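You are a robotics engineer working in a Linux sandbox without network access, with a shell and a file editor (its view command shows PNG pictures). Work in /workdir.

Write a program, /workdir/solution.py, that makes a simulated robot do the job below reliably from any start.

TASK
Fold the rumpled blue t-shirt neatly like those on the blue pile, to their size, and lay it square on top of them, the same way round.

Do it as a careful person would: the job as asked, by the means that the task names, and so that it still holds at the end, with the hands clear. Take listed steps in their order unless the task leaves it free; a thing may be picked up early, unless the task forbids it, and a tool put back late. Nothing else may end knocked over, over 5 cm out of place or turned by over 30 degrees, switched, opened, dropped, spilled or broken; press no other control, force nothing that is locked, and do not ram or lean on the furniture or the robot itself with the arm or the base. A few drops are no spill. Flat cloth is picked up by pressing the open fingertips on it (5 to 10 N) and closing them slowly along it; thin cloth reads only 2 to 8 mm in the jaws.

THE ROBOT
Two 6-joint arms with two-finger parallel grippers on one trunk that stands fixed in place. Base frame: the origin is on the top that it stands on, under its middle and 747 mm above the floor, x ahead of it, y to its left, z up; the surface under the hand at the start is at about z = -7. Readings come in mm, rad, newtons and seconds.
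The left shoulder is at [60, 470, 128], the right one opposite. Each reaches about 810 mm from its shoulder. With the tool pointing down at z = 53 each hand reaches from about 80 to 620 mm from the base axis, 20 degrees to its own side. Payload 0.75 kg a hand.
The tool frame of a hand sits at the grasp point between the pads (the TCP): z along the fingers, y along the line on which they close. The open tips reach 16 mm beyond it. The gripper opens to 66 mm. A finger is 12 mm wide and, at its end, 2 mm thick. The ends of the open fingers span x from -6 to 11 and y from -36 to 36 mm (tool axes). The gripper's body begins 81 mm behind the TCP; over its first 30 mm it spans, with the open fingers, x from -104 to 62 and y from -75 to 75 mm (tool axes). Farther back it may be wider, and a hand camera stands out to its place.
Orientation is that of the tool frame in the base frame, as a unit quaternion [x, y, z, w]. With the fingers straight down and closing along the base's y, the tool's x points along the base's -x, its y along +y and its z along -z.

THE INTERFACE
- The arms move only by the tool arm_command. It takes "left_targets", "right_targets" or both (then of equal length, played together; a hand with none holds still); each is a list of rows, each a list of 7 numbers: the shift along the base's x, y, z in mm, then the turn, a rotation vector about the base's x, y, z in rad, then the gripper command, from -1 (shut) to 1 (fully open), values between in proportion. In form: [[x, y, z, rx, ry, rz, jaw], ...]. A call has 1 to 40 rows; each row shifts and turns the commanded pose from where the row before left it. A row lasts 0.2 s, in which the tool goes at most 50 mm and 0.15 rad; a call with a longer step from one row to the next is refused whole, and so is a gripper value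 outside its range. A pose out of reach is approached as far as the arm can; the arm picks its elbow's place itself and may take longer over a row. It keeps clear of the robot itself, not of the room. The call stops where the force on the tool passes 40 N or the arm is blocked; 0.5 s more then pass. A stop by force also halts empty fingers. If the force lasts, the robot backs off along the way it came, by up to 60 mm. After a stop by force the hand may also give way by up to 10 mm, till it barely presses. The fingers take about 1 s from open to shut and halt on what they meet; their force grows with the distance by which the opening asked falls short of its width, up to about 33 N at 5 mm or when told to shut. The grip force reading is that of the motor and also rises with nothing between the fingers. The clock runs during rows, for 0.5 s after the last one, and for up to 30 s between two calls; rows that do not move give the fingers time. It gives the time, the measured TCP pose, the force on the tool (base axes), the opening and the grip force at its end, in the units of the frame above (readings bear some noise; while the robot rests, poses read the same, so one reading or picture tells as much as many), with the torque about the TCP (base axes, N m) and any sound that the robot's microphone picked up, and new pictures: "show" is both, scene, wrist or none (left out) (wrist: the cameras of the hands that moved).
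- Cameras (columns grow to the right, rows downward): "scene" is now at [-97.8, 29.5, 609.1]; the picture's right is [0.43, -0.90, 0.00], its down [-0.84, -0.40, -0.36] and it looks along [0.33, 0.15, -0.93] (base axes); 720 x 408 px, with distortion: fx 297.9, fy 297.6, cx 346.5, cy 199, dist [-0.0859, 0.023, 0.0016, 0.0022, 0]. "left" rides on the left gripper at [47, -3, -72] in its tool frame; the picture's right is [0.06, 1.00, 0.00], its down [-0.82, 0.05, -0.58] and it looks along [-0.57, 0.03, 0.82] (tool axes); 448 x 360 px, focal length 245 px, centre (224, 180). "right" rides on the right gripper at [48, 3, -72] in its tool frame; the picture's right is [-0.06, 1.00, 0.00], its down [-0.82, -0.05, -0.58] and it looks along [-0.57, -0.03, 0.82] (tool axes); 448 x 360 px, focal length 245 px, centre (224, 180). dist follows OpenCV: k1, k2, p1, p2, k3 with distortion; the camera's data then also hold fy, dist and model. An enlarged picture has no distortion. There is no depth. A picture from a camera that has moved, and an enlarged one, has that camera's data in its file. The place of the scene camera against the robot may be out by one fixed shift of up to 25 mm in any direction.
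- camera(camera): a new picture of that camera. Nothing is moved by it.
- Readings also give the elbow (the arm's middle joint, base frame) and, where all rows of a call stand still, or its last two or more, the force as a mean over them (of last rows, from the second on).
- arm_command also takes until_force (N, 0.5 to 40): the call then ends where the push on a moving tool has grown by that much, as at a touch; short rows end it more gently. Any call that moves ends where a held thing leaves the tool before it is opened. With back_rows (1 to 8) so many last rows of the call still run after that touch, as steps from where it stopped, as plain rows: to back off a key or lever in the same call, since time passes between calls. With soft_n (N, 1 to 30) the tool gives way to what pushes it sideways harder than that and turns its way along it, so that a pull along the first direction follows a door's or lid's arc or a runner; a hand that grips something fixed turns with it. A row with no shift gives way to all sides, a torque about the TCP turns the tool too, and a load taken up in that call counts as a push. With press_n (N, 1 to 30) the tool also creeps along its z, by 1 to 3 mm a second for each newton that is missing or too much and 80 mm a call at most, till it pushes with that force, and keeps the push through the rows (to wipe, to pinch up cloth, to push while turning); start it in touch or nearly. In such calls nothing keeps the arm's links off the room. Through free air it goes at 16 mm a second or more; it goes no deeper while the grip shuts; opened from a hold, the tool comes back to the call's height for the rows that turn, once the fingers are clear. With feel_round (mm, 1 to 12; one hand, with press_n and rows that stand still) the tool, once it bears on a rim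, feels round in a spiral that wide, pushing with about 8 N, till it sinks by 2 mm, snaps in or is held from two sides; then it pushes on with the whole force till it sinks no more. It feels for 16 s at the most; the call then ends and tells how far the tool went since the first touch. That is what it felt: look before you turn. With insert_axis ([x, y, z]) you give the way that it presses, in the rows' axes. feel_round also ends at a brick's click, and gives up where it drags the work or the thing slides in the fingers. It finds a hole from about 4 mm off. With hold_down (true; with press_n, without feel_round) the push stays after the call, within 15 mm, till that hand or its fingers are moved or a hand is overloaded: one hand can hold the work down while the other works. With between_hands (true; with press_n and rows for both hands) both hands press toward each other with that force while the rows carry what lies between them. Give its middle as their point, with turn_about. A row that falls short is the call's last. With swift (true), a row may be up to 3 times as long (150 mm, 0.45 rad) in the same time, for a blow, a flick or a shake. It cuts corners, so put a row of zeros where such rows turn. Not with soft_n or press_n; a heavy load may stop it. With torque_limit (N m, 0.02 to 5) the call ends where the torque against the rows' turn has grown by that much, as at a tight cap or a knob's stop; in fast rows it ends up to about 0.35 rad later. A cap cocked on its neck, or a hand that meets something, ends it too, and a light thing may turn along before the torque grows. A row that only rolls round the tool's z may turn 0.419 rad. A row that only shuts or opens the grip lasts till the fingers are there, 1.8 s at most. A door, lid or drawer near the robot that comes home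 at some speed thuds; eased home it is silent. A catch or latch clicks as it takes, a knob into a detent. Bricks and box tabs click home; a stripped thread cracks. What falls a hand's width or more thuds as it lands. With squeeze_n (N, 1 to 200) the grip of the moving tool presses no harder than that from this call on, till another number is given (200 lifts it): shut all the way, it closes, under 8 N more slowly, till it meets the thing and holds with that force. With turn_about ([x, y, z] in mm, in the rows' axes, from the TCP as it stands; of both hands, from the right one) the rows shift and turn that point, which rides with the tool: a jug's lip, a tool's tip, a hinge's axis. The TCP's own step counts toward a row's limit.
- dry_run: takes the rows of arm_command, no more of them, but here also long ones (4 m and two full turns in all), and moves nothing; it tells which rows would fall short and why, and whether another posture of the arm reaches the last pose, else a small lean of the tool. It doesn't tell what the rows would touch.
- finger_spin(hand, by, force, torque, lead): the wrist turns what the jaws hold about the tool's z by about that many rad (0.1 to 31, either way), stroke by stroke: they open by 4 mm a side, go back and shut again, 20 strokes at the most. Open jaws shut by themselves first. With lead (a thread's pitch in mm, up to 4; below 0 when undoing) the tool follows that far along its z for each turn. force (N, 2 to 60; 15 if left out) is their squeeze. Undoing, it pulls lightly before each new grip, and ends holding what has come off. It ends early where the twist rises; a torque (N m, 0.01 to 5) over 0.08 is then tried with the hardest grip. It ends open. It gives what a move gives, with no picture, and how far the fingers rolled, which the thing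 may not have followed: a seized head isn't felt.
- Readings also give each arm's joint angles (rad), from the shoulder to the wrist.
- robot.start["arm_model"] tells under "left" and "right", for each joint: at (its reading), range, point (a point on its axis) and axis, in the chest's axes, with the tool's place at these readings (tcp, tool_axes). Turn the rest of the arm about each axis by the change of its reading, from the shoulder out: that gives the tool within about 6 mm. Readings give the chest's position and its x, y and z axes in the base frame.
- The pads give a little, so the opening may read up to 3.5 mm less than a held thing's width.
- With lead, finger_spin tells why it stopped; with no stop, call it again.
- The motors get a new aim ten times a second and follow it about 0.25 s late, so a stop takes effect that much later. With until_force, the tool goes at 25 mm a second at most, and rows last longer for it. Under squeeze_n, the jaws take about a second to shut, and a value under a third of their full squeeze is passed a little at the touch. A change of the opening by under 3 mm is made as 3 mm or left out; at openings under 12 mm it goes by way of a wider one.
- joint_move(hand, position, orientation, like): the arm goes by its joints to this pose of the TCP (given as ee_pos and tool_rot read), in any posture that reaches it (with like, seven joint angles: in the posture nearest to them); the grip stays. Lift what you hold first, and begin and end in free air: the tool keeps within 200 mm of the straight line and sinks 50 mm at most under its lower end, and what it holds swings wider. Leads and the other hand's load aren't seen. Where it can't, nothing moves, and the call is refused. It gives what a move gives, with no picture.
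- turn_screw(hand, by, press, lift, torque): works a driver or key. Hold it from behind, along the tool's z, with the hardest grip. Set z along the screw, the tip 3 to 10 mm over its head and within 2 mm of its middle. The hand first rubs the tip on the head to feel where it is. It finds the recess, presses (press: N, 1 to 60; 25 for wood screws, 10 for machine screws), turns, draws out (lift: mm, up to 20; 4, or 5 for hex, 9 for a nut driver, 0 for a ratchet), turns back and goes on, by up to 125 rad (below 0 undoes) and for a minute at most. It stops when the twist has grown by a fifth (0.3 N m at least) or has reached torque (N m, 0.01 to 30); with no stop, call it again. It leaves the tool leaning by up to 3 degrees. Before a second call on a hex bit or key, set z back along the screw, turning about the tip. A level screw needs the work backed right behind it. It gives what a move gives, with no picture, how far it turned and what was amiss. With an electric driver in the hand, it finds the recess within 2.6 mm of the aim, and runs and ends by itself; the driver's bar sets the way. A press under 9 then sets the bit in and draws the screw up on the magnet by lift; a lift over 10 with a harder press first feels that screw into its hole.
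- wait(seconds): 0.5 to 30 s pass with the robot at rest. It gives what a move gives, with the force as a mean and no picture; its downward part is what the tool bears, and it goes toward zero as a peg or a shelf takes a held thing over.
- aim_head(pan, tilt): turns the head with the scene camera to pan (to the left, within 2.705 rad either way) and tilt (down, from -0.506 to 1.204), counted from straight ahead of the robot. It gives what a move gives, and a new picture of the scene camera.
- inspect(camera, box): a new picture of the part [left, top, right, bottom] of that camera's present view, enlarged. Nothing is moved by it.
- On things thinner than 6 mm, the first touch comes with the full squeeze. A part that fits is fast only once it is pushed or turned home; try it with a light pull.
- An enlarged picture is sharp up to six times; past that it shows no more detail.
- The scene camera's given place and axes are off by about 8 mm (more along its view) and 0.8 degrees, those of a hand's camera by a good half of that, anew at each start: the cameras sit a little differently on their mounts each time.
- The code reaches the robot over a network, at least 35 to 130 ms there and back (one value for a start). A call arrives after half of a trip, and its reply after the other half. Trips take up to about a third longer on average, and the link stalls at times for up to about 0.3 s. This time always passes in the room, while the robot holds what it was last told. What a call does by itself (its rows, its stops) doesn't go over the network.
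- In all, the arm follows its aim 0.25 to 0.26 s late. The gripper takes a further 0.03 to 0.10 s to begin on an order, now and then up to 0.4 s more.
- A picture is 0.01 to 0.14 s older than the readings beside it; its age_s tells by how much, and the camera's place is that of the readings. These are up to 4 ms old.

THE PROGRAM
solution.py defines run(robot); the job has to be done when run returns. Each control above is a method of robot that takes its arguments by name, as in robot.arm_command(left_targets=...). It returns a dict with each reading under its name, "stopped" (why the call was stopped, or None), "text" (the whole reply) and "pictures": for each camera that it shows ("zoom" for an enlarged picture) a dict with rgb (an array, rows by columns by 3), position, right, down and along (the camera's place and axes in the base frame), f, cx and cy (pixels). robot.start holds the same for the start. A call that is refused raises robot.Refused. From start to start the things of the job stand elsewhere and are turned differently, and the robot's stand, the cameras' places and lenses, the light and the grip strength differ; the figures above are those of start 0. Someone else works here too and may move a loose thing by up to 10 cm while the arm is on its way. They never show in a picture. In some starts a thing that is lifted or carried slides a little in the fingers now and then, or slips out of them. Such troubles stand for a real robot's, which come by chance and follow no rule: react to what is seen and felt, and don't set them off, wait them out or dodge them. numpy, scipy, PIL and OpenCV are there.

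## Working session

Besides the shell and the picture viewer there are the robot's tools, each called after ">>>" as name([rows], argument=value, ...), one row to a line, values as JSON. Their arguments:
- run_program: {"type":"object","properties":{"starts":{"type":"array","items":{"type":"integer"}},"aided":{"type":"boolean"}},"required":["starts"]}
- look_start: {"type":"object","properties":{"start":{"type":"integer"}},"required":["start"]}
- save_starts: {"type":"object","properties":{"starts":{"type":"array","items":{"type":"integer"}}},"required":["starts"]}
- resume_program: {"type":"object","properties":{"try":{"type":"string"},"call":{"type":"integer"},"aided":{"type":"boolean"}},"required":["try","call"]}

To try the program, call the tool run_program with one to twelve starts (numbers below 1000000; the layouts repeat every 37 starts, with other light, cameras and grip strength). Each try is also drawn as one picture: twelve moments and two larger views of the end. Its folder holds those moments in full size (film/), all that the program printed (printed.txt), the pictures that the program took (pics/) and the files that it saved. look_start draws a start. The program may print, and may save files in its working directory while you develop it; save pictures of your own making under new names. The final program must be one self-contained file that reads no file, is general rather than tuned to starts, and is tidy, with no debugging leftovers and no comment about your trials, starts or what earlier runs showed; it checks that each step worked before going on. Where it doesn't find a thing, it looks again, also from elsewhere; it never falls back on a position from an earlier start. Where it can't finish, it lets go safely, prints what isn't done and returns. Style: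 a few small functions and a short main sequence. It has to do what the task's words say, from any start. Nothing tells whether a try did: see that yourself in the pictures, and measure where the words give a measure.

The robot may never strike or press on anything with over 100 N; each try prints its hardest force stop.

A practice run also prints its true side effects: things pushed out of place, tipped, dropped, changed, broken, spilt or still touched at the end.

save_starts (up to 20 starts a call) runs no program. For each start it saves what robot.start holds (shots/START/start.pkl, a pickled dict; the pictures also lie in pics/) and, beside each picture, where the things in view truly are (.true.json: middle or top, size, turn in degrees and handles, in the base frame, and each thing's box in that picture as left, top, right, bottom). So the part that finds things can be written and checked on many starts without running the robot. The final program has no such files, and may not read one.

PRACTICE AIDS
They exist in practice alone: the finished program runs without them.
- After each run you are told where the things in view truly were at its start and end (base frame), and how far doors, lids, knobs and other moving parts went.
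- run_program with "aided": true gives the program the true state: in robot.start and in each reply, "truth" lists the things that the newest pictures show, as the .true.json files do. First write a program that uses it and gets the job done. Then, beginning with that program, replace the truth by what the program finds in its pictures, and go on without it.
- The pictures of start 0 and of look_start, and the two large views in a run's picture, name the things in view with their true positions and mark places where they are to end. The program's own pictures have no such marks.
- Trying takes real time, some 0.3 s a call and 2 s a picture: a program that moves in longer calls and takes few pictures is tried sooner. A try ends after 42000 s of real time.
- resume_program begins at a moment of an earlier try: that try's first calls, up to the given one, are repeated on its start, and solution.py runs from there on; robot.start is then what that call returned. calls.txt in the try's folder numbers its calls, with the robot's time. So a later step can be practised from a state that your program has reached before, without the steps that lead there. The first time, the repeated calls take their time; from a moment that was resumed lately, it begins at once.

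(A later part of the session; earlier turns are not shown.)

View /workdir/tmp/a.png

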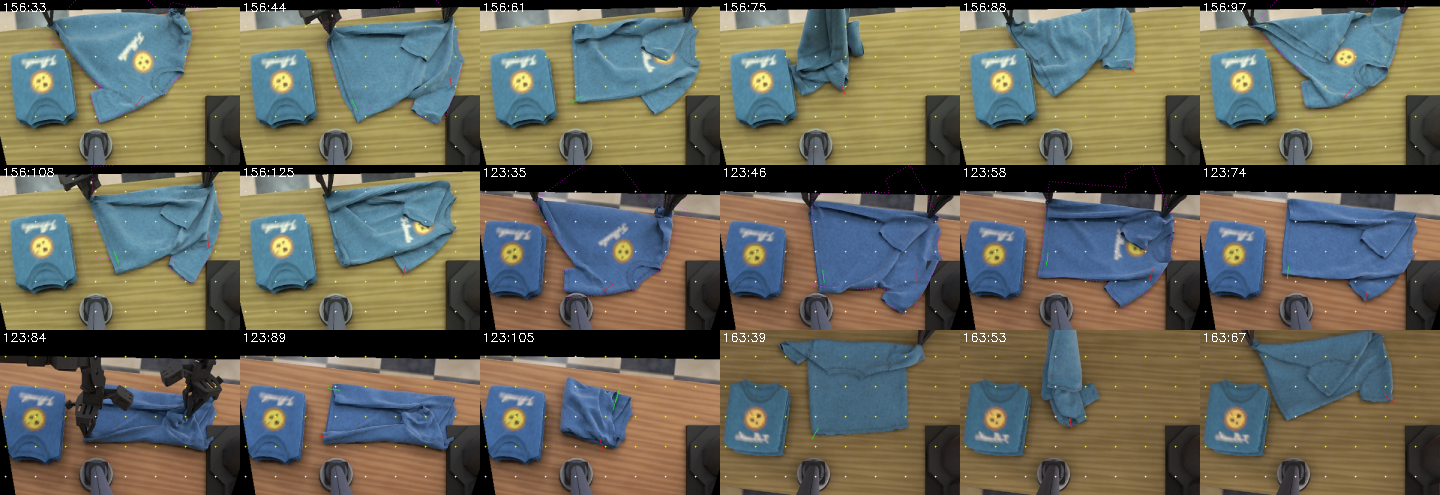

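```bash
cd /workdir && wc -l src/*.py && cat src/b_rig.py src/z_main.py
```

```text
  205 src/a_vision.py
  299 src/b_rig.py
   92 src/c_survey.py
   47 src/c_z_pattern.py
  207 src/d_unfold.py
  245 src/e_fold.py
   24 src/z_main.py
 1119 total


# ---------------------------------------------------------------- the robot

# Balls (x, y, z from the fingertips in tool axes; radius) that enclose the body of a gripper.
BODY = np.array([[-87, 0, -126, 35], [0, 45, -116, 32], [0, -45, -116, 32], [45, 0, -96, 22],
                 [0, 28, -62, 19], [0, -28, -62, 19], [0, 0, -166, 40], [0, 0, -216, 40]], float)
POLE = np.array([-0.27, 0, 0.96])  # the head's pole leans back from the origin

# Kinds of pinch: the least gap that the cloth has to leave, how far the hand sweeps inward as it closes,
# and the opening, lean and added depth of each try.
INSIDE = 0.15, 0, ((40, 0, 0), (48, 7, 0), (56, -7, 0), (66, 0, 0))
EDGE = 0.15, 0, ((40, 3, 0), (48, 16, 0), (48, 2, 26), (56, 9, 34))
ALL_LAYERS = 4.8, 18, ((48, 9, 0), (56, 8, 8), (66, 7, 16))


def bearing(hand, point):
    """The direction of a point from the hand's shoulder."""
    return angle(point[:2] - SHOULDER[hand][:2])


def off_column(points, top):
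    return length(np.maximum(points - top, [-np.inf, -np.inf, 0]))


def off_pole(points):
    """Distance from the head's pole and from the turret at its foot."""
    return np.minimum(length(points - (points @ POLE)[..., None] * POLE) - 48, off_column(points, [0, 0, 60]) - 58)


def off_plates(point):
    """Distance of a place on the table from the plates, which the arms keep their fingers away from."""
    return length(np.maximum([point[0] - PLATE[0], PLATE[1] - abs(point[1])], 0))


def arm_faults(hand, tip, heading, turns, longest):
    """By how much an arm would pass each of its limits, for several orientations of its hand."""
    across, along = turns.apply([0, 1, 0]), turns.apply([0, 0, 1])
    wrist = tip - SHOULDER[hand] + BODY[-1, 2] * along
    reach, out, ahead = length(wrist), length(wrist[:, :2]), bearing(hand, tip)
    slope = np.arctan2(out, wrist[:, 2]) + np.arccos(np.clip(reach / 600 - 6 / reach, -1, 1))
    forearm = np.c_[wrist[:, :2] * (np.sin(slope) / out)[:, None], np.cos(slope)]
    bend, hinge = np.arccos(np.clip((forearm * along).sum(1), -1, 1)), np.cross(forearm, along)
    twist = np.degrees(np.arctan2((np.cross(hinge, across) * along).sum(1), (hinge * across).sum(1)))
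    twist = wrap(ahead - heading) + wrap(twist - ahead + heading)
    clearance = off_pole((SHOULDER[hand] + wrist)[:, None] - forearm[:, None] * np.c_[0:180:30]).min(1)
    return [reach - longest, 100 - wrist[:, :2] @ unit(ahead), 200 * (bend - 2.1), 400 * (0.3 - bend),
            400 * (along[:, 2] - forearm[:, 2] + 0.34 - 0.8 * bend), np.abs(twist) - 170, 38 - clearance]


class Rig:
    """The robot and what it knows of the room, in the work frame."""

    def __init__(self, robot):
        self.robot, self.now = robot, dict(robot.start)
        self.mirror = np.ones(3)
        self.opening, self.pitch = {L: 40, R: 40}, {L: 0, R: 0}
        self.leeway = 0  # how far a hand that pulls may be from where it is told to be
        self.error = np.zeros(6)
        self.blue = 0.33
        self.table, self.edge, self.pile = -4.0, (1000.0, 0.0), None
        self.pan, self.scene = None, None

    def name(self, hand):
        return hand if self.mirror[1] > 0 else HANDS[hand == L]

    def read(self, hand, what):
        return np.array(self.now[f"{self.name(hand)}_{what}"], float)

    def rot(self, hand):
        return Rotation.from_quat(self.read(hand, "tool_rot") * np.r_[self.mirror * self.mirror[1], 1])

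    def tip(self, hand):
        return self.read(hand, "ee_pos") * self.mirror + self.rot(hand).apply(TIP)

    def heading(self, hand):
        return wrap(angle(self.rot(hand).apply([0, 1, 0])) - 90)

    def span(self):
        return length(self.tip(L) - self.tip(R))

    def holds(self, hand):
        return 0.15 < self.read(hand, "finger_gap") < 25

    def room(self, point):
        """Distance of a point from the table's far edge."""
        point = np.asarray(point)
        return self.edge[0] + self.edge[1] * point[..., 1] - point[..., 0]

    def away(self):
        """The direction for laying out: square to the far edge where that is near."""
        return -angle([1, self.edge[1]]) * np.clip((560 - self.edge[0]) / 80, 0, 1)

    # -- looking

    def camera(self, picture):
        cam = {k: np.asarray(picture[k], float) for k in ("position", "right", "down", "along", "f", "cx", "cy")}
        dist = picture.get("dist")
        cam.update(rgb=picture["rgb"], fy=picture.get("fy", cam["f"]),
                   dist=np.zeros(5) if dist is None else np.array(dist, float))
        cam = remounted(cam, self.error)
        return dict(cam, **{k: cam[k] * self.mirror for k in ("position", "right", "down", "along")})

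    def aim(self, pan):
        self.now.update(self.robot.aim_head(pan=pan, tilt=1.15))
        self.pan, self.scene = pan, self.now["pictures"]["scene"]
        return self.camera(self.scene)

    def look(self, points):
        """An enlarged picture of the scene camera that takes in the points."""
        if self.pan:
            self.aim(0.0)
        pixels = project(self.camera(self.scene), points).reshape(-1, 2)
        size = self.scene["rgb"].shape[1::-1]
        box = [*np.maximum(pixels.min(0), 0), *np.minimum(pixels.max(0), size)]
        return self.camera(self.robot.inspect(camera="scene", box=[int(v) for v in box])["pictures"]["zoom"])

    def search(self, first):
        """Pictures to search in turn: the given one, then new ones with the head turned to either side."""
        yield first
        yield from map(self.aim, (0.5, -0.5))

    # -- planning

    def options(self, hand, tip, heading, roll=0, pitch=0, strict=False):
        """Orientations of a hand, their costs and the places of the gripper's balls, the best first.

        The hand closes across its heading, pitches along it and rolls about it (fingers to its left).
        """
        pitches, rolls = (a.ravel() for a in np.meshgrid(np.r_[-72:91:3], roll if strict else np.r_[-70:71:5]))
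        turns = Rotation.from_euler("ZXY", np.c_[np.full(len(rolls), heading), rolls, -pitches], degrees=True) * DOWN
        tip = np.asarray(tip, float)
        balls = tip + np.einsum("nij,kj->nki", turns.as_matrix(), BODY[:, :3])
        gaps = [balls[..., 2] - 5, off_pole(balls) - self.leeway, off_column(balls, SHOULDER[hand]) - 100]
        if self.edge[0] > 540:
            gaps.append(self.room(balls) - 10)
        if self.pile is not None:
            gaps.append(np.hypot(self.pile.distance(balls[..., :2]), np.maximum(balls[..., 2] - self.pile.top, 0)) - 8)
        faults = [(BODY[:, 3] - gap).max(1) for gap in gaps] + arm_faults(hand, tip, heading, turns, 585 - 0.07 * tip[2])
        fault = np.max(faults, axis=0).clip(max(26 - off_pole(tip), 0))
        costs = ((pitches - pitch - self.pitch[hand]) ** 2 + 3 * (rolls - roll) ** 2) / 40 + 30 * fault
        best = np.argsort(costs)[:150]
        return turns[best], costs[best], balls[best]

    def poses(self, stage):
        """The poses for a stage, which gives a place and a heading for each hand, with the hands apart."""
        turns, costs, balls = zip(*[self.options(h, *goal) for h, goal in stage.items()])
        best = [0] * len(stage)
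        if len(stage) == 2 and length(balls[0][0, 0] - balls[1][0, 0]) < 400:
            gaps = length(balls[0][:, None, :, None] - balls[1][None, :, None]) - BODY[:, 3] - BODY[:, 3:]
            total = costs[0][:, None] + costs[1] + 30 * np.maximum(20 - gaps.min((2, 3)), 0)
            best = np.unravel_index(total.argmin(), total.shape)
        return {h: (np.asarray(stage[h][0], float), t[int(i)]) for h, t, i in zip(stage, turns, best)}

    def stance(self, hand, point, headings):
        """The heading nearest to one of the given ones in which a hand can pinch at a point."""
        found = []
        for off in range(-90, 90, 10):
            for heading in np.add(headings, off):
                twist = abs(wrap(heading - bearing(hand, point)))
                cost = self.options(hand, [*point, self.table], heading, strict=True)[1][0]
                found.append((0.4 * cost + abs(off) + 0.1 * twist + 5 * max(twist - 140, 0), wrap(heading)))
        cost, heading = min(found)
        if cost > 250 or off_plates(point) < 22:
            raise Setback("a place to be pinched is out of reach")
        return heading

    # -- moving

    def play(self, rows, **options):
        jaws = {h: float(np.clip(self.opening[h] / 33 - 1, -1, 1)) for h in rows}
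        flip = np.r_[self.mirror, self.mirror * self.mirror[1]]
        targets = {f"{self.name(h)}_targets": [[*map(float, flip * r), jaws[h]] for r in rows[h]] for h in rows}
        self.now.update(self.robot.arm_command(**targets, **options))

    def follow(self, poses, step=45, again=True):
        """Take the fingertips along straight lines through the poses, leaving out one that is beyond reach."""
        state = {h: (self.tip(h), self.rot(h)) for h in poses[0]}
        held = [h for h in state if self.opening[h] == 0 and self.holds(h)]
        rows = {h: [] for h in state}
        for pose in poses:
            legs = {h: (p - state[h][0], (r * state[h][1].inv()).as_rotvec()) for h, (p, r) in pose.items()}
            count = int(max(max(length(v) / step, length(w) / 0.14) for v, w in legs.values())) + 1
            for h, (shift, turn) in legs.items():
                for _ in range(count):
                    p, r = state[h]
                    state[h] = p + shift / count, Rotation.from_rotvec(turn / count) * r
                    rows[h].append([*(shift / count + r.apply(TIP) - state[h][1].apply(TIP)), *(turn / count)])
        for i in range(0, len(rows[h]), 40):
            self.play({h: r[i:i + 40] for h, r in rows.items()})
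            if not all(self.holds(h) for h in held) or held and "left the tool" in str(self.now["stopped"]):
                raise Setback("the shirt slipped out of the fingers")
            if self.now["stopped"]:
                break
        off = [max(length(self.tip(h) - pose[h][0]) for h in pose) for pose in poses]
        if off[-1] > 50:
            if not again:
                raise Setback("an arm did not get to its place")
            self.follow(poses[min(np.argmin(off) + 1, len(poses) - 1):], step, len(poses) > 1 and not self.now["stopped"])

    def move(self, *stages, **options):
        """Go through the stages, planning the hands' poses along the longer legs as well."""
        def unwound(hand, place, heading, *_):
            return np.array([*place, bearing(hand, place) + wrap(heading - bearing(hand, place))])
        last, way = {h: unwound(h, self.tip(h), self.heading(h)) for h in stages[0]}, []
        for stage in stages:
            goals = {h: unwound(h, *goal) for h, goal in stage.items()}
            count = int(max(length((goals[h] - last[h]) / [170, 170, 170, 150]) for h in goals)) + 1
            for part in np.arange(1, count) / count:
                between = {h: last[h] + part * (goals[h] - last[h]) for h in goals}
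                way.append({h: (v[:3], v[3], *stage[h][2:4]) for h, v in between.items()})
            way.append(stage)
            last = goals
        self.follow([self.poses(stage) for stage in way], **options)

    def settle(self, stage):
        """Go to a stage, and make up for what the soft joints fall short by."""
        poses = self.poses(stage)
        for _ in range(3):
            self.follow([poses], 15)
            if all(length((self.tip(h) - place)[:2]) < 6 for h, (place, _) in poses.items()):
                break

    def shift(self, shifts, **options):
        self.follow([{h: (self.tip(h) + v, self.rot(h)) for h, v in shifts.items()}], **options)

    def grip(self, hands, opening, rows=1, **options):
        self.opening.update(dict.fromkeys(hands, opening))
        self.play({h: np.zeros((rows, 6)) for h in hands}, **options)

    def press(self, places, opening, force, level):
        """Set the fingertips down at a point, with a heading and a roll for each hand; gives the height they reach."""
        def above(z):
            return {h: ([*point, level + z], heading, roll, 0, True) for h, (point, heading, roll) in places.items()}
        self.opening.update(dict.fromkeys(places, opening))
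        if any(length(self.tip(h) - goal[0]) > 60 for h, goal in above(45).items()):
            self.move(above(110), above(45))
        self.settle(above(10))
        return self.touch(places, opening, force)

    def touch(self, hands, opening, force):
        """Sink till the fingertips press on something."""
        still = 0
        for _ in range(12):
            before = np.array([self.tip(h)[2] for h in hands])
            self.grip(hands, opening, 5, press_n=force, insert_axis=[0, 0, -1])
            heights = np.array([self.tip(h)[2] for h in hands])
            still = still + 1 if max(before - heights) < 3 else 0
            if still > 1 or all(self.read(h, "force")[2] > force + (0 if still else 6) for h in hands):
                return heights.min()
        raise Setback("the fingers found no surface")

    def pinch(self, places, kind, level=None):
        """Pinch up the cloth at a point, with a heading and an inward direction for each hand.

        The fingers lean inward, so that both of them touch at an edge. Near its shoulder an arm is asked for
        less force, as the joints' friction adds more there. Gives the points and headings that held.
        """
        (least, sweep, tries), grips, empty = kind, {}, places
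        for opening, lean, deeper in tries:
            grips.update({h: (p + deeper * unit(inward), heading) for h, (p, heading, inward) in empty.items()})
            leaning = {h: (*grips[h], lean * unit(inward - heading)[1]) for h, (_, heading, inward) in empty.items()}
            force = np.interp(np.mean([length(grips[h][0] - SHOULDER[h][:2]) for h in empty]), [220, 300], [4, 8])
            height = self.press(leaning, opening, float(force), self.table if level is None else level)
            self.opening.update(dict.fromkeys(empty, 0))
            if sweep:
                self.shift({h: [*(sweep * unit(inward)), 0] for h, (*_, inward) in empty.items()}, step=7)
            self.grip(empty, 0)
            empty = {h: places[h] for h in places if not least < self.read(h, "finger_gap") < 25}
            if not empty:
                self.table += np.clip(height - 1 - self.table, -8, 4) / 2 * (level is None)
                self.shift(dict.fromkeys(places, [0, 0, 35]))
                return grips
            self.opening.update(dict.fromkeys(empty, 14))
            self.shift(dict.fromkeys(empty, [0, 0, 75]))
        raise Setback("the fingers did not catch the cloth")

    def release(self, hands, brush=None, opening=26):
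        """Let go and back off along the fingers, after brushing the pinched cloth over by a shift for each hand."""
        self.grip(hands, opening)
        if brush:
            self.shift(brush, step=15)
        self.move({h: (self.tip(h) + [0, 0, 50] - self.rot(h).apply([0, 0, 45]), self.heading(h)) for h in hands}, step=30)
        self.pitch, self.leeway = {L: 0, R: 0}, 0

    def park(self, hands=HANDS):
        """Move up and out of the camera's way."""
        self.move({h: (np.maximum(self.tip(h), [-np.inf, -np.inf, 150]), self.heading(h)) for h in hands},
                  {h: ([300, 480 * OUT[h], 240], -45 * OUT[h]) for h in hands})

    def clear(self):
        """Set down what is held, over the table and away from the pile, and take the hands out of the way."""
        held = [h for h in HANDS if self.opening[h] == 0 and self.holds(h)]
        if any(self.tip(h)[2] > 110 for h in held):
            for z in (300, 50):
                self.move({h: ([min(self.edge[0] - 140, 220), 60 * OUT[h] - 70, z], self.heading(h)) for h in held})
        if held or min(self.tip(h)[1] * OUT[h] for h in HANDS) < 450:
            self.release(HANDS, opening=40)
            self.park()


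# ---------------------------------------------------------------- the job

ATTEMPTS = 7


def run(robot):
    rig = Rig(robot)
    for _ in range(ATTEMPTS):
        try:
            if rig.pile is None:
                survey(rig)
            open_out(rig)
            strip = fold_side(rig)
            stack(rig, fold_half(rig, strip))
            return print("The shirt lies folded on the pile.")
        except (Setback, robot.Refused) as trouble:
            print(f"Setback: {trouble}.")
    try:
        rig.clear()
    except (Setback, robot.Refused) as trouble:
        print(f"The hands could not be cleared: {trouble}.")
    print("Not done: the shirt does not lie neatly folded on the pile.")
```

```bash
cd /workdir && cat src/e_fold.py
```

```text
# ---------------------------------------------------------------- folding and stacking

SHOULDERS = 62  # how far below its collar the folded shirt is carried
FREE = np.array([240, 20])  # where both wrists have the most play


class Folded:
    """The partly folded shirt, in a frame that is turned with it: its outline and its bounds."""

    def __init__(self, rig, thick, turn=None):
        _, mask = shirt_view(rig, thick)
        points, edge = GRID[mask], outline(mask)
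        _, size, tilt = cv2.minAreaRect(edge.astype(np.float32))
        self.fill = area(mask) / np.prod(size)
        if turn is None and self.fill > 0.84:
            turn = wrap(tilt, 90)
        elif turn is None:
            turns = np.r_[-30:30:0.5]
            ahead = edge @ unit(turns)
            turn = turns[np.exp(-((ahead - np.percentile(ahead, 92, axis=0)) / 5) ** 2).sum(0).argmax()]
        self.turn, self.points, self.edge = turn, turned(points, -turn), turned(edge, -turn)
        (self.near, self.right), (self.far, self.left) = np.percentile(self.points, [1, 99], axis=0) + [[-2], [2]]
        self.right = self.edge[:, 1].min()

    def checked(self, *size):
        """Make sure that it is a neat rectangle of about this width and length."""
        if self.fill < 0.81 or np.abs(np.subtract(size, [self.far - self.near, self.left - self.right])).max() > 22:
            raise Setback("a fold did not come out neat")
        return self

    def place(self, x, y):
        return turned([x, y], self.turn)

    def sides(self, y):
        """Where the near and the far side lie around a y."""
        return np.percentile(self.points[np.abs(self.points[:, 1] - y) < 35, 0], [1, 99]) + [-2, 2]

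    def corners(self, end, depth):
        """Points near the far and the near corner of the left (1) or the right (-1) end, so far in from that end."""
        near, far = self.sides(self.left - 30 if end > 0 else self.right + 55)
        return np.array([[x, end * (max(end * self.edge[np.abs(self.edge[:, 0] - x) < 5, 1]) - depth)]
                         for x in (far - 15, near + 17)])

    def gripped(self, grips):
        return turned([grips[h][0] for h in HANDS], -self.turn)

    def sighted(self, rig, guess):
        """How far the collar end has been drawn; dark places are the arms and count neither way."""
        end = self.points[self.points[:, 1] < self.right + 150]
        around = self.place(*(guess + [end[:, 0].mean(), self.right])) + 170 * unit(np.r_[0:360:45]).T
        view = sample(rig.look(at_height(around, 0)), at_height(GRID, rig.table + 6))
        cloth, red = blueness(view) > rig.blue, np.nan_to_num(view[..., 0])
        votes = np.where(cloth, 1.0, -1.0 * (red > 0.5 * np.percentile(red[red > 0], 80)))
        votes *= (turned(GRID, -self.turn)[..., 1] < self.right + guess[1] + 65) & (rig.room(GRID) > 5)
        shifts = guess + np.mgrid[-45:46:3, -45:46:3].reshape(2, -1).T
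        cells = (turned(end + shifts[:, None], self.turn) - ORIGIN) / CELL
        scores = ndimage.map_coordinates(votes, cells.T, order=1).sum(0)
        return shifts[np.argmax(scores - 0.03 * length(shifts - guess) ** 2)]


def carried(grips, shifts, heights, lean=0, toward=0):
    """The stage with the hands shifted from their grips, and their fingers leaning toward a direction."""
    shifts, heights = np.broadcast_to(shifts, (2, 2)), np.broadcast_to(heights, 2)
    return {h: ([*(grips[h][0] + v), z], grips[h][1], lean * unit(toward - grips[h][1])[1])
            for h, v, z in zip(HANDS, shifts, heights)}


def fold_side(rig):
    """Pull the near sleeve flat and fold the near side in to the width of the pile."""
    shirt = Folded(rig, 8)
    tips = np.array([shirt.edge[np.argmax(shirt.edge @ [-1, 1])] - [0, 16],
                     shirt.edge[np.argmax(shirt.edge @ [-1, -0.4])]])
    grips = rig.pinch({h: nip(rig, h, shirt.place(*tip), shirt.turn + 180) for h, tip in zip(HANDS, tips)}, EDGE)
    tips = shirt.gripped(grips) - [4, 0]
    flat = [shirt.far - FOLD[0] - SLEEVE[0], shirt.right + NECK[1] - SLEEVE[1] - 5]
    pull = np.clip(flat - tips[1], [-50, -35], 0)
    grips[R] = grips[R][0] + shirt.place(*pull), grips[R][1] - 0.4 * pull[1]
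    widths = rig.pile.width + np.array([2, -15])
    back = np.clip(28 - rig.room(shirt.place(shirt.far, -100)), 0, 30)
    ways = 2 * ([shirt.sides(y)[1] - x for x, y in tips] - widths - [0, pull[0]]) - [25, 30]

    def stage(part):
        return carried(grips, np.outer(part * ways - back, unit(shirt.turn)),
                       rig.table + 14 + (15 + 0.3 * ways) * np.sin(np.pi * part), 30 * part, shirt.turn + 180)
    rig.move(stage(0), step=15)
    ways += 2 * (back + np.clip(Folded(rig, 8, shirt.turn).far - shirt.far, -30 - back, 0))
    rig.move(*map(stage, np.linspace(0.2, 1, 5)), step=25)
    now = Folded(rig, 8)
    ways += np.clip(2 * ([np.ptp(now.sides(y)) for y in (now.left - 30, now.right + 100)] - widths), 0, 60)
    rig.move(stage(1), step=15)
    rig.release(HANDS)
    rig.park()
    return Folded(rig, 10).checked(rig.pile.width - 2, NECK[1] - 8)


def fold_half(rig, strip):
    """Draw the strip within reach of both hands and fold its hem up, to the length of the pile.

    The hem is wider than the chest and is laid slack, so that it will leave the chest taut when both are carried.
    """
    rig.pitch[R] = 30
    grips = rig.pinch({h: (p, rig.stance(h, p, [strip.turn]), strip.turn - 90)
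                       for h, p in zip(HANDS, turned(strip.corners(1, 4), strip.turn))}, EDGE)
    short = np.clip(2 * rig.pile.length - NECK[1] + 32, 50, SHOULDERS - 2)
    across, along = [strip.sides(strip.right + short).mean(), strip.right + short] - strip.gripped(grips).mean(0)
    draw = min(rig.pile.side - 30, 70) - strip.place(strip.near, strip.right + rig.pile.length)[1]
    shift = np.array([-10, max(draw, 0)])
    slack = max(np.ptp(strip.sides(strip.left - 30)) - np.ptp(strip.sides(strip.right + SHOULDERS)), 0)
    grips = {h: (p - strip.place(OUT[h] * slack / 2, 0), heading) for h, (p, heading) in grips.items()}

    def stage(y, z, x=0):
        return carried(grips, strip.place(*(shift + [across + x, y])), rig.table + z)
    rig.move(carried(grips, strip.place(0, -45), rig.table + 110), stage(-60, 150, 10), step=25)
    rig.pitch[R] = 12
    rig.move(stage(0.52 * along, 150, 15), stage(0.68 * along, 135, 20), step=25)
    shift = strip.sighted(rig, shift)
    rig.pitch[R] = 30
    rig.move(stage(0.82 * along, 100), stage(0.95 * along, 45), step=25)
    rig.settle(stage(along, 26))
    rig.release(HANDS, dict.fromkeys(HANDS, [*strip.place(0, -38), 3]))
    rig.park()
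    return Folded(rig, 16).checked(rig.pile.width - 6, rig.pile.length - 2)


class Packet:
    """The folded shirt, carried by both sides near its collar.

    Facing is the direction in which its collar would point if it lay face down. Depth is the distance from
    the hands to its fold, and skew is by how much that is longer for the right hand than for the left.
    """

    def __init__(self, rig, shirt):
        near, far = shirt.sides(shirt.right + SHOULDERS + 10)
        self.rig, self.pile, self.place = rig, rig.pile, shirt.place((near + far) / 2, shirt.right + SHOULDERS)
        self.width, self.depth, self.facing = far - near, shirt.left - shirt.right - SHOULDERS, shirt.turn - 90
        self.swing = wrap(self.pile.collar + 180 - self.facing)
        self.sense = np.sign(self.swing)
        self.twist, self.skew = {L: 0, R: 180 - 180 * self.sense}, 14

    def outward(self, hand):
        return self.facing + 90 * self.sense * OUT[hand]

    def grips(self, place, span):
        points = {h: place + span / 2 * unit(self.outward(h)) for h in HANDS}
        return {h: (p, np.clip(self.facing + self.twist[h], *(bearing(h, p) + np.r_[-158, 166])), self.outward(h) + 180)
                for h, p in points.items()}

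    def stage(self, place, z, lean, span, skew=0):
        out = self.grips(place, span)[R][0] - SHOULDER[R][:2]
        place = place - out * max(1 - (838 - 0.39 * z) / length(out), 0)
        return {h: (np.r_[point, z] - OUT[h] * skew / 2, heading, *(lean * unit(inward - heading)[::-1]))
                for h, (point, heading, inward) in self.grips(place, span).items()}

    def over_pile(self, back, up, wider=0):
        """The stage with the hands short of their place and above the pile, by these parts of the depth."""
        ahead = unit(self.pile.collar)
        span = (self.rig.tip(L) - self.rig.tip(R))[:2] @ unit(self.outward(L)) + wider
        return self.stage(self.place - back * self.depth * ahead, self.pile.top + up * self.depth, 45, span,
                          self.skew * np.r_[(1 - back) * ahead, up])

    def lift(self):
        """Pick it up, going toward its fold till it hangs free, and swing it into line with the pile."""
        self.rig.pitch = {L: 20, R: 0}
        self.rig.pinch(self.grips(self.place, self.width), ALL_LAYERS)
        span = self.rig.span() - 6
        way = [self.stage(self.place - back * unit(self.facing), self.rig.table + z, lean, span)
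               for back, z, lean in ((30, 80, 10), (70, 190, 15))]
        for _ in range(2):
            self.facing += self.swing / 2
            way.append(self.stage(FREE, self.pile.top + self.depth + 30, 25, span))
        self.rig.move(*way, step=30)

    def turn_over(self):
        """With the fingers leaning at each other, half a turn of both hands brings them round to the front.

        The shirt is drawn taut only after that.
        """
        z, span, way = self.pile.top + self.depth + 30, self.rig.span(), []
        for part in (0, 1, 1, 1, 1):
            self.twist = {h: self.twist[h] - 45 * part * self.sense * OUT[h] for h in HANDS}
            way.append(self.stage(FREE, z, 50, span))
        self.rig.move(*way, self.stage(FREE, z, 50, span + 24))
        self.rig.leeway = 18
        if min(self.rig.read(h, "finger_gap") for h in HANDS) < 3.3:
            raise Setback("some layers slipped out of the fingers")

    def lay(self):
        """Set its fold down on the pile and lay the rest down from there, again if it lands askew."""
        for _ in range(4):
            self.place = self.pile.middle + ((self.depth - SHOULDERS) / 2 - 24) * unit(self.pile.collar)
            self.rig.move(self.over_pile(1.0, 1.22), step=25)
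            self.rig.move(self.over_pile(1.0, 0.93), step=12)
            self.rig.move(self.over_pile(0.7, 0.84), self.over_pile(0.45, 0.67), self.over_pile(0.22, 0.42), step=20)
            self.rig.settle(self.over_pile(0, 0.14))
            if self.align():
                return
        raise Setback("the shirt does not come down square on the pile")

    def align(self):
        """Try to draw it into place by its lettering. It is only pulled, as pushing would crease it."""
        for part in (0.5, 0.7, 1):
            offset = self.pile.offset(self.rig, self.pile.view(self.rig, 24))
            if offset is None:
                return False
            along, across, turn = offset - [(self.depth + SHOULDERS - self.pile.length) / 2, 0, 0]
            skew = np.clip(0.65 * self.sense * (turn - across), -30, 30)
            self.skew = np.clip(self.skew + skew, -20, 35)
            if abs(skew) > 14 or along > 10:
                return False
            self.place = self.place + max(-part * along, abs(skew) / 2 - 4) * unit(self.pile.collar)
            self.rig.settle(self.over_pile(0, 0.16))
        return True

    def let_go(self):
        """Slip the fingers out sideways."""
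        self.rig.grip(HANDS, 32)
        self.rig.move({h: (self.rig.tip(h) + [*(32 * unit(self.outward(h))), 22], *pose)
                       for h, (_, *pose) in self.over_pile(0, 0).items()}, step=12)
        self.rig.shift(dict.fromkeys(HANDS, [0, 0, 45]))
        self.rig.leeway = 0

    def smooth(self):
        """Press the chest down on both sides and stroke it outward. The left arm needs more to overcome its friction."""
        rig, place = self.rig, self.place + 10 * unit(self.pile.collar)
        rig.opening = dict.fromkeys(HANDS, 12)
        rig.move(self.stage(place, self.pile.top + 75, 38, 100))
        rig.settle(self.stage(place, self.pile.top + 30, 38, 100))
        rig.touch(HANDS, 12, 2)
        rig.touch([L], 12, 6)
        rig.shift({h: [*(18 * unit(self.outward(h))), 0] for h in HANDS}, step=5)
        rig.shift(dict.fromkeys(HANDS, [0, 0, 70]))


def stack(rig, shirt):
    """Turn the folded shirt over and lay it square on the pile."""
    rig.pile = Pile(rig, rig.pile.top)
    packet = Packet(rig, shirt)
    packet.lift()
    packet.turn_over()
    packet.lay()
    packet.let_go()
    rig.park()
    rig.pile.check(rig)
```

```bash
cd /workdir && ls dev dev/v14 && diff dev/v14/b_rig.py src/b_rig.py; diff dev/v14/e_fold.py src/e_fold.py; sed -n '/^class Packet/,/^# ---.*the job/p' runs/060_start113/solution.py
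```

```text
dev:
brief.py
cal.py
ch.py
crop.py
e10.py
e11.py
e12.py
e13.py
e14.py
e2.py
e3.py
e4.py
e5.py
e6.py
e7.py
e8.py
e9.py
embl.py
end.py
fake.py
fin.py
fit.py
flare.py
hang.py
j1.py
j2.py
j3.py
j4.py
j5.py
j6.py
j7.py
j8.py
layouts.json
layouts.pkl
layouts.py
letter.py
lg.sh
lib0.py
lib1.py
mk.py
nips.py
off.py
packs.py
pairs.py
pat.py
peeks.py
place.py
res.py
seq.py
show.py
sight.py
skew.py
spans.py
st.sh
strips.py
sub.py
sum.sh
tipclass.py
tops.py
tv.py
util.py
v10
v11
v12
v13
v14
v5
v6
w.py
wrap.py
wv.py
zoom.py

dev/v14:
a_vision.py
b_rig.py
c_survey.py
c_z_pattern.py
d_unfold.py
e_fold.py
z_main.py
10,13c10,14
< # Kinds of pinch: the least gap that the cloth has to leave, and the opening, lean and added depth of each try.
< INSIDE = 0.15, ((40, 0, 0), (48, 7, 0), (56, -7, 0), (66, 0, 0))
< EDGE = 0.15, ((40, 3, 0), (48, 16, 0), (48, 2, 26), (56, 9, 34))
< ALL_LAYERS = 4.8, ((66, 7, 0), (66, 7, 15), (66, 7, 26))
---
> # Kinds of pinch: the least gap that the cloth has to leave, how far the hand sweeps inward as it closes,
> # and the opening, lean and added depth of each try.
> INSIDE = 0.15, 0, ((40, 0, 0), (48, 7, 0), (56, -7, 0), (66, 0, 0))
> EDGE = 0.15, 0, ((40, 3, 0), (48, 16, 0), (48, 2, 26), (56, 9, 34))
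> ALL_LAYERS = 4.8, 18, ((48, 9, 0), (56, 8, 8), (66, 7, 16))
258c259
<         (least, tries), grips, empty = kind, {}, places
---
>         (least, sweep, tries), grips, empty = kind, {}, places
263a265,267
>             self.opening.update(dict.fromkeys(empty, 0))
>             if sweep:
>                 self.shift({h: [*(sweep * unit(inward)), 0] for h, (*_, inward) in empty.items()}, step=7)
29c29
<         if self.fill < 0.83 or np.abs(np.subtract(size, [self.far - self.near, self.left - self.right])).max() > 22:
---
>         if self.fill < 0.81 or np.abs(np.subtract(size, [self.far - self.near, self.left - self.right])).max() > 22:
80c80
<     widths = rig.pile.width - np.array([25, 14])
---
>     widths = rig.pile.width + np.array([2, -15])
95c95
<     return Folded(rig, 10).checked(rig.pile.width - 18, NECK[1] - 8)
---
>     return Folded(rig, 10).checked(rig.pile.width - 2, NECK[1] - 8)
99c99,102
<     """Draw the strip within reach of both hands and fold its hem up, to the length of the pile."""
---
>     """Draw the strip within reach of both hands and fold its hem up, to the length of the pile.
> 
>     The hem is wider than the chest and is laid slack, so that it will leave the chest taut when both are carried.
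>     """
106a110,111
>     slack = max(np.ptp(strip.sides(strip.left - 30)) - np.ptp(strip.sides(strip.right + SHOULDERS)), 0)
>     grips = {h: (p - strip.place(OUT[h] * slack / 2, 0), heading) for h, (p, heading) in grips.items()}
119c124
<     return Folded(rig, 16).checked(rig.pile.width - 15, rig.pile.length - 2)
---
>     return Folded(rig, 16).checked(rig.pile.width - 6, rig.pile.length - 2)
161c166
<         self.rig.pinch(self.grips(self.place, self.width - 35), ALL_LAYERS)
---
>         self.rig.pinch(self.grips(self.place, self.width), ALL_LAYERS)
204c209
<             self.skew += skew
---
>             self.skew = np.clip(self.skew + skew, -20, 35)
214c219,220
<         self.rig.move(self.over_pile(0, 0.3, 64), step=12)
---
>         self.rig.move({h: (self.rig.tip(h) + [*(32 * unit(self.outward(h))), 22], *pose)
>                        for h, (_, *pose) in self.over_pile(0, 0).items()}, step=12)
238d243
<     packet.smooth()
class Packet:
    """The folded shirt, carried by both sides near its collar.

    Facing is the direction in which its collar would point if it lay face down.
    """

    def __init__(self, rig, shirt):
        near, far = shirt.sides(shirt.right + SHOULDERS + 10)
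        self.rig, self.pile, self.place = rig, rig.pile, shirt.place((near + far) / 2, shirt.right + SHOULDERS)
        self.width, self.depth, self.facing = far - near, shirt.left - shirt.right - SHOULDERS, shirt.turn - 90
        self.swing = wrap(self.pile.collar + 180 - self.facing)
        self.sense = np.sign(self.swing)
        self.twist = {L: 0, R: 180 - 180 * self.sense}

    def outward(self, hand):
        return self.facing + 90 * self.sense * OUT[hand]

    def grips(self, place, span):
        points = {h: place + span / 2 * unit(self.outward(h)) for h in HANDS}
        return {h: (p, np.clip(self.facing + self.twist[h], *(bearing(h, p) + np.r_[-158, 166])), self.outward(h) + 180)
                for h, p in points.items()}

    def stage(self, place, z, lean, span=None):
        """The hands part only a little in each move, so that the soft joints do not tear the shirt out of them."""
        span = span or min(self.width - 42, self.rig.span() + 7)
        out = self.grips(place, span)[R][0] - SHOULDER[R][:2]
        place = place - out * max(1 - (838 - 0.39 * z) / length(out), 0)
        return {h: ([*point, z], heading, *(lean * unit(inward - heading)[::-1]))
                for h, (point, heading, inward) in self.grips(place, span).items()}

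    def lift(self):
        """Pick it up, going toward its fold till it hangs free, and swing it into line with the pile."""
        self.rig.pitch = {L: 20, R: 0}
        self.rig.pinch(self.grips(self.place, self.width - 37), ALL_LAYERS)
        span = self.rig.span() - 8
        way = [self.stage(self.place - back * unit(self.facing), self.rig.table + z, lean, span)
               for back, z, lean in ((30, 80, 10), (70, 190, 15))]
        for _ in range(2):
            self.facing += self.swing / 2
            way.append(self.stage(FREE, self.pile.top + self.depth + 30, 25, span))
        self.rig.move(*way, step=30)

    def turn_over(self):
        """With the fingers leaning at each other, half a turn of both hands brings them round to the front."""
        way = []
        for part in (0, 1, 1, 1, 1):
            self.twist = {h: self.twist[h] - 45 * part * self.sense * OUT[h] for h in HANDS}
            way.append(self.stage(FREE, self.pile.top + self.depth + 30, 50, self.rig.span()))
        self.rig.move(*way)
        if min(self.rig.read(h, "finger_gap") for h in HANDS) < 3.3:
            raise Setback("some layers slipped out of the fingers")

    def lay(self):
        """Set its fold down on the pile and lay the rest down from there, a little short of its place."""
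        def above(back, z):
            place = self.place - back * turned([self.depth, -10], self.pile.collar)
            return self.stage(place, self.pile.top + z * self.depth, 45)
        self.place = self.pile.middle + ((self.depth - SHOULDERS) / 2 - 24) * unit(self.pile.collar)
        self.rig.move(above(1.0, 1.22), step=25)
        self.rig.move(above(1.0, 0.93), step=12)
        self.rig.move(above(0.7, 0.82), above(0.45, 0.63), above(0.22, 0.38), step=20)
        self.rig.settle(above(0, 0.14))

    def align(self):
        """Draw it into place by its lettering. It is only pulled, as pushing would crease it."""
        for part in (0.5, 0.7, 1):
            offset = self.pile.offset(self.rig, self.pile.view(self.rig, 24))
            if offset is None:
                raise Setback("the shirt did not come down flat on the pile")
            along, across, turn = offset - [(self.depth + SHOULDERS - self.pile.length) / 2, -2, 0]
            turn = np.clip(0.3 * (across - turn), -9, 9)
            self.facing += turn
            self.place = self.place + max(-part * along, abs(turn) - 4) * unit(self.pile.collar)
            self.rig.settle(self.stage(self.place, self.pile.top + 26, 45))

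    def let_go(self):
        """Slip the fingers out sideways."""
        self.rig.grip(HANDS, 32)
        self.rig.shift({h: [*(32 * unit(self.outward(h))), rise] for h, rise in zip(HANDS, (20, 30))}, step=12)
        self.rig.shift(dict.fromkeys(HANDS, [0, 0, 45]))

    def smooth(self, ahead, span, strokes):
        """Press it down on both sides, so far ahead of where it was held, and stroke it outward."""
        rig, place = self.rig, self.place + ahead * unit(self.pile.collar)
        rig.opening = dict.fromkeys(HANDS, 12)
        rig.move(self.stage(place, self.pile.top + 75, 38, span))
        rig.settle(self.stage(place, self.pile.top + 30, 38, span))
        rig.touch(HANDS, 12, 2)
        rig.play({h: [[*(way / 4 * unit(self.outward(h))), 0, 0, 0, 0]] * 4 for h, way in zip(HANDS, strokes)},
                 press_n=2, insert_axis=[0, 0, -1])
        rig.shift(dict.fromkeys(HANDS, [0, 0, 60]))


def stack(rig, shirt):
    """Turn the folded shirt over and lay it square on the pile."""
    rig.pile = Pile(rig, rig.pile.top)
    packet = Packet(rig, shirt)
    packet.lift()
    packet.turn_over()
    packet.lay()
    packet.align()
    packet.let_go()
    packet.smooth(0, 90, (24, 18))
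    packet.smooth(22, 116, (17, 16))
    rig.park()
    rig.pile.check(rig)


# ================================================================ DEV ONLY
import time as _time, sys as _sys, traceback as _tb, pickle as _pk
_T0=_time.time(); _N=[0]
def log(*a): print(*a,file=open('log.txt','a'))
def _where():
    f=_sys._getframe(2); n=[]
    while f and f.f_code.co_name not in('run','job'):
        if f.f_code.co_name[0] not in '_<': n.append(f.f_code.co_name)
        f=f.f_back
    return '.'.join([x for x in n[::-1] if x!='follow'][-3:])
def _state(s,hands=()):
    r=s.now; t=[t for t in r.get('truth') or [] if 'own_corners' in t]
    I=lambda v:str(np.round(v).astype(int).tolist()).replace(' ','')
    return ' '.join([f"#{_N[0]} t{r['time']} r{_time.time()-_T0:.0f} {(r['stopped'] or '')[:80]}"]+[f"|{h[0]} {I(s.tip(h))} h{s.heading(h):.0f} t{np.degrees(np.arccos(np.clip(-s.rot(h).apply([0,0,1])[2],-1,1))):.0f} F{I(s.read(h,'force')*s.mirror)} g{s.read(h,'finger_gap')}" for h in hands]+[' T'+I(np.array(t[0]['own_corners']+[t[0]['neck']])*s.mirror) if t else ''])
class _Count:
    def __init__(s,r): s._r=r
    def __getattr__(s,k):
        v=getattr(s._r,k)
        if k in('start','Refused'): return v
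        def f(**kw): _N[0]+=1; r=v(**kw); _last['truth']=r.get('truth'); return r
        return f
_play=Rig.play
def _p(s,rows,**o):
    t0=s.now['time']; _play(s,rows,**o); log(_where(),_state(s,rows))
    n=len(list(rows.values())[0])
    if s.now['time']-t0<.2*n+.2: log('SHORT',_N[0],n,__import__('re').findall(r'row \d+: ([^;]*; short by [\d.]*)',s.now['text'])[:1])
    t=[t for t in s.now.get('truth') or [] if 'yaw' in t and 'folded' in t['name'] and 'own_corners' not in t]
    if t:
        t=max(t,key=lambda t:t['centre'][2]); p=np.r_[t['centre'],t['yaw']]
        if p[2]>38: _top[1]=dict(centre=list(map(float,t['centre'])),yaw=float(t['yaw']))
        if p[2]>38 and abs(p-_top.setdefault(0,p)).max()>2: log('PILE MOVED',_N[0],_where(),p-_top[0]); _top[0]=p
_top={}
Rig.play=_p
def _save(name,im): cv2.imwrite(f'v{_N[0]:03d}_{name}.png',np.ascontiguousarray(np.nan_to_num(im).clip(0,255).astype(np.uint8)[:,:,::-1]))
_last={}
def _px(p): return (int(CELLS[1]-1-round((p[1]-ORIGIN[1])/CELL)),int(CELLS[0]-1-round((p[0]-ORIGIN[0])/CELL)))
def _flush(): cv2.imwrite(_last['name'],_last['im'][70:410,110:570,::-1])
_sv=shirt_view
def shirt_view(rig,*a,**k):
    view,mask=_sv(rig,*a,**k); im=np.ascontiguousarray(np.nan_to_num(view).astype(np.uint8)[::-1,::-1])
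    np.savez_compressed(f'm{_N[0]:03d}.npz',mask=mask,view=np.nan_to_num(view).astype(np.uint8))
    for x in range(-100,600,100):
        for y in range(-500,400,100): cv2.drawMarker(im,_px((x,y)),(255,255,0) if x*y else (255,255,255),0,3)
    _last.update(im=im,name=f'v{_N[0]:03d}_top.png'); _flush(); return view,mask
def mark(pts,col=(255,0,255)):
    for p in np.reshape(pts,(-1,2)): cv2.circle(_last['im'],_px(p),1,col,-1)
    _flush()
_press=Rig.press
def _pr(s,places,opening,*a,**k):
    if 'im' in _last:
        for h,(p,hd,*_) in places.items():
            d=unit(hd+90)*opening/2; cv2.line(_last['im'],_px(p-d),_px(p+d),(255,0,0) if h==R else (0,255,0),1)
        _flush()
    return _press(s,places,opening,*a,**k)
Rig.press=_pr
_init=Shirt.__init__
def _i(s,*a,**k):
    _init(s,*a,**k); log('shirt',round(s.match,2),s.pose.round(),round(s.misfit,1),'up' if s.face_up else 'down',s.area)
    for p in s.pose[:2]+turned(RIM[::2],s.pose[2]): cv2.circle(_last['im'],_px(p),0,(255,0,255),-1)
    _flush()
Shirt.__init__=_i
_nh=next_hold
def next_hold(rig,shirt,m):
    r=_nh(rig,shirt,m); log('HOLD spots',[shirt.spot(rig.tip(h)[:2]).round().tolist() for h in HANDS],'->',r and (r[0].tolist(),list(r[1]))); return r
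_fi=Folded.__init__
def _f(s,*a,**k):
    _fi(s,*a,**k); s.neck=_neck(a[0]); log('FOLDED turn',round(s.turn,1),'near,far,right,left',np.round([s.near,s.far,s.right,s.left]),'size',round(s.far-s.near),round(s.left-s.right),round(s.fill,2))
Folded.__init__=_f
def wr(rig,tag=''):
    for h in HANDS: _save(f'w{h[0]}',rig.robot.camera(camera=rig.name(h))['pictures'][rig.name(h)]['rgb'])
def peek(rig):
    P=rig.pile; t=np.linspace(-150,150,240); g=at_height(P.middle+turned(np.stack(np.meshgrid(t,t,indexing='ij'),-1),P.collar),P.top+20)
    if _last.get('t')!=rig.now['time']: rig.look(g[::239,::239])
    im=np.ascontiguousarray(np.nan_to_num(sample(_last['cam'],g)).astype(np.uint8)); cv2.rectangle(im,(44,28),(196,212),(255,0,0),1); _save('wp',im)
_si=Folded.sighted
def _neck(rig):
    t=[t for t in rig.now.get('truth') or [] if 'own_corners' in t]
    return (np.array(t[0]['neck'])*rig.mirror)[:2] if t else None
_lk=Rig.look
def _l(s,*a): _last.update(cam=_lk(s,*a),t=s.now['time']); return _last['cam']
Rig.look=_l
def _s(s,rig,g):
    r=_si(s,rig,g); (x,y),hh,n=s.place((s.near+s.far)/2,s.right+g[1]),170,260
    t=np.linspace(hh,-hh,n); im=np.nan_to_num(sample(_last['cam'],at_height(np.stack(np.meshgrid(x+t,y+t,indexing='ij'),-1),rig.table+6))); im=np.ascontiguousarray(im.astype(np.uint8))
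    cv2.polylines(im,[np.int32((hh-(turned(s.edge+r,s.turn)-[x,y]))[:,::-1]*n/2/hh)],True,(255,0,0),1); _save('ws',im)
    tr=None if s.neck is None or _neck(rig) is None else turned(_neck(rig)-s.neck,-s.turn)
    log('SIGHT',(r-g).round(),'err',tr is not None and (r-tr).round())
    return r if tr is None or length(r-tr)<9 else tr
Folded.sighted=_s
def _true(rig):
    T=_last.get('truth') or []; s=[t for t in T if 'own_corners' in t]; p=_top.get(1)
    if s and p:
        s=s[0]; a=p['yaw']+90; a+=180*(abs(wrap(a*rig.mirror[1]-rig.pile.collar))>90)
        f=lambda v:(turned(np.array(v)[...,:2]-p['centre'][:2],-a)*[1,rig.mirror[1]]).round().astype(int).tolist()
        log('TRUEP c',f(s['centre']),'corners',f(s['corners']),'neck',f(s['neck']),'mid/top',s['centre'][2]-p['centre'][2]-10,s['top_z']-p['centre'][2]-10,'open',s.get('lies_open'))
_of=Pile.offset
def _o(s,*a):
    r=_of(s,*a); c,sp=printed_blob(a[1],a[0].blue); peek(a[0]); log('OFFSET',None if r is None else r.round(),'emblem',round(area(sp)/s.emblem,2),'out',area(c&~s.bounds)); _true(a[0]); return r
Pile.offset=_o
_survey=survey
def survey(rig):
    _survey(rig); p=rig.pile
    log('survey',rig.mirror[1],np.round(rig.edge,2),'pile',p.middle.round(),round(p.collar,1),round(p.width),round(p.length),round(p.top,1),'table',round(rig.table,1))
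    _pk.dump({k:(dict(v.__dict__,shadow=np.packbits(v.shadow),bounds=np.packbits(v.bounds)) if k=='pile' else v) for k,v in rig.__dict__.items() if k not in('robot','now','scene','opening')},open('state.pkl','wb'))
def resumed(robot,state,n):
    import zlib,base64
    rig=Rig(robot); st=_pk.loads(zlib.decompress(base64.b64decode(state))); _N[0]=n
    p=Pile.__new__(Pile); p.__dict__=st['pile']; p.shadow=np.unpackbits(p.shadow)[:CELLS[0]*CELLS[1]].reshape(CELLS)>0; p.bounds=np.unpackbits(p.bounds).reshape(CELLS)>0 if hasattr(p,'bounds') else None; st['pile']=p; rig.__dict__.update(st)
    open('state.pkl','wb').write(zlib.decompress(base64.b64decode(state)))
    rig.aim(0.0); rig.opening={h:0 if rig.read(h,'finger_gap')<18 else float(rig.read(h,'finger_gap')) for h in HANDS}
    return rig
STATE=None
def run(robot):
    robot=_Count(robot)
    try:
        rig=resumed(robot,*STATE[min(STATE,key=lambda t:abs(t-robot.start['time']))]) if STATE else Rig(robot)
        job(rig)
    except Exception as e:
        log('FAILED',_tb.format_exc()[-700:] if not isinstance(e,Setback) else e)
STEPS=10
def job(rig):
    for k in range(5):
        try:
            if rig.pile is None: survey(rig)
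            open_out(rig)
            log('== fold_side'); s=fold_side(rig)
            log('== fold_half'); p=fold_half(rig,s)
            log('== stack'); stack(rig,p)
            log('DONE')
            if rig.now['time']<290 and int(abs(rig.robot.start['left_ee_pos'][0])*10)%2:
                pick_up(rig); lay_out(rig,trail(rig,R),DOUBLED); laid_shirt(rig,DOUBLED); rig.aim(0.0); rig.grip([L],0)
            return
        except Setback as e:
            log('SETBACK',e)
            if rig.now['time']>330 or 'DONE' in open('log.txt').read(): return
```

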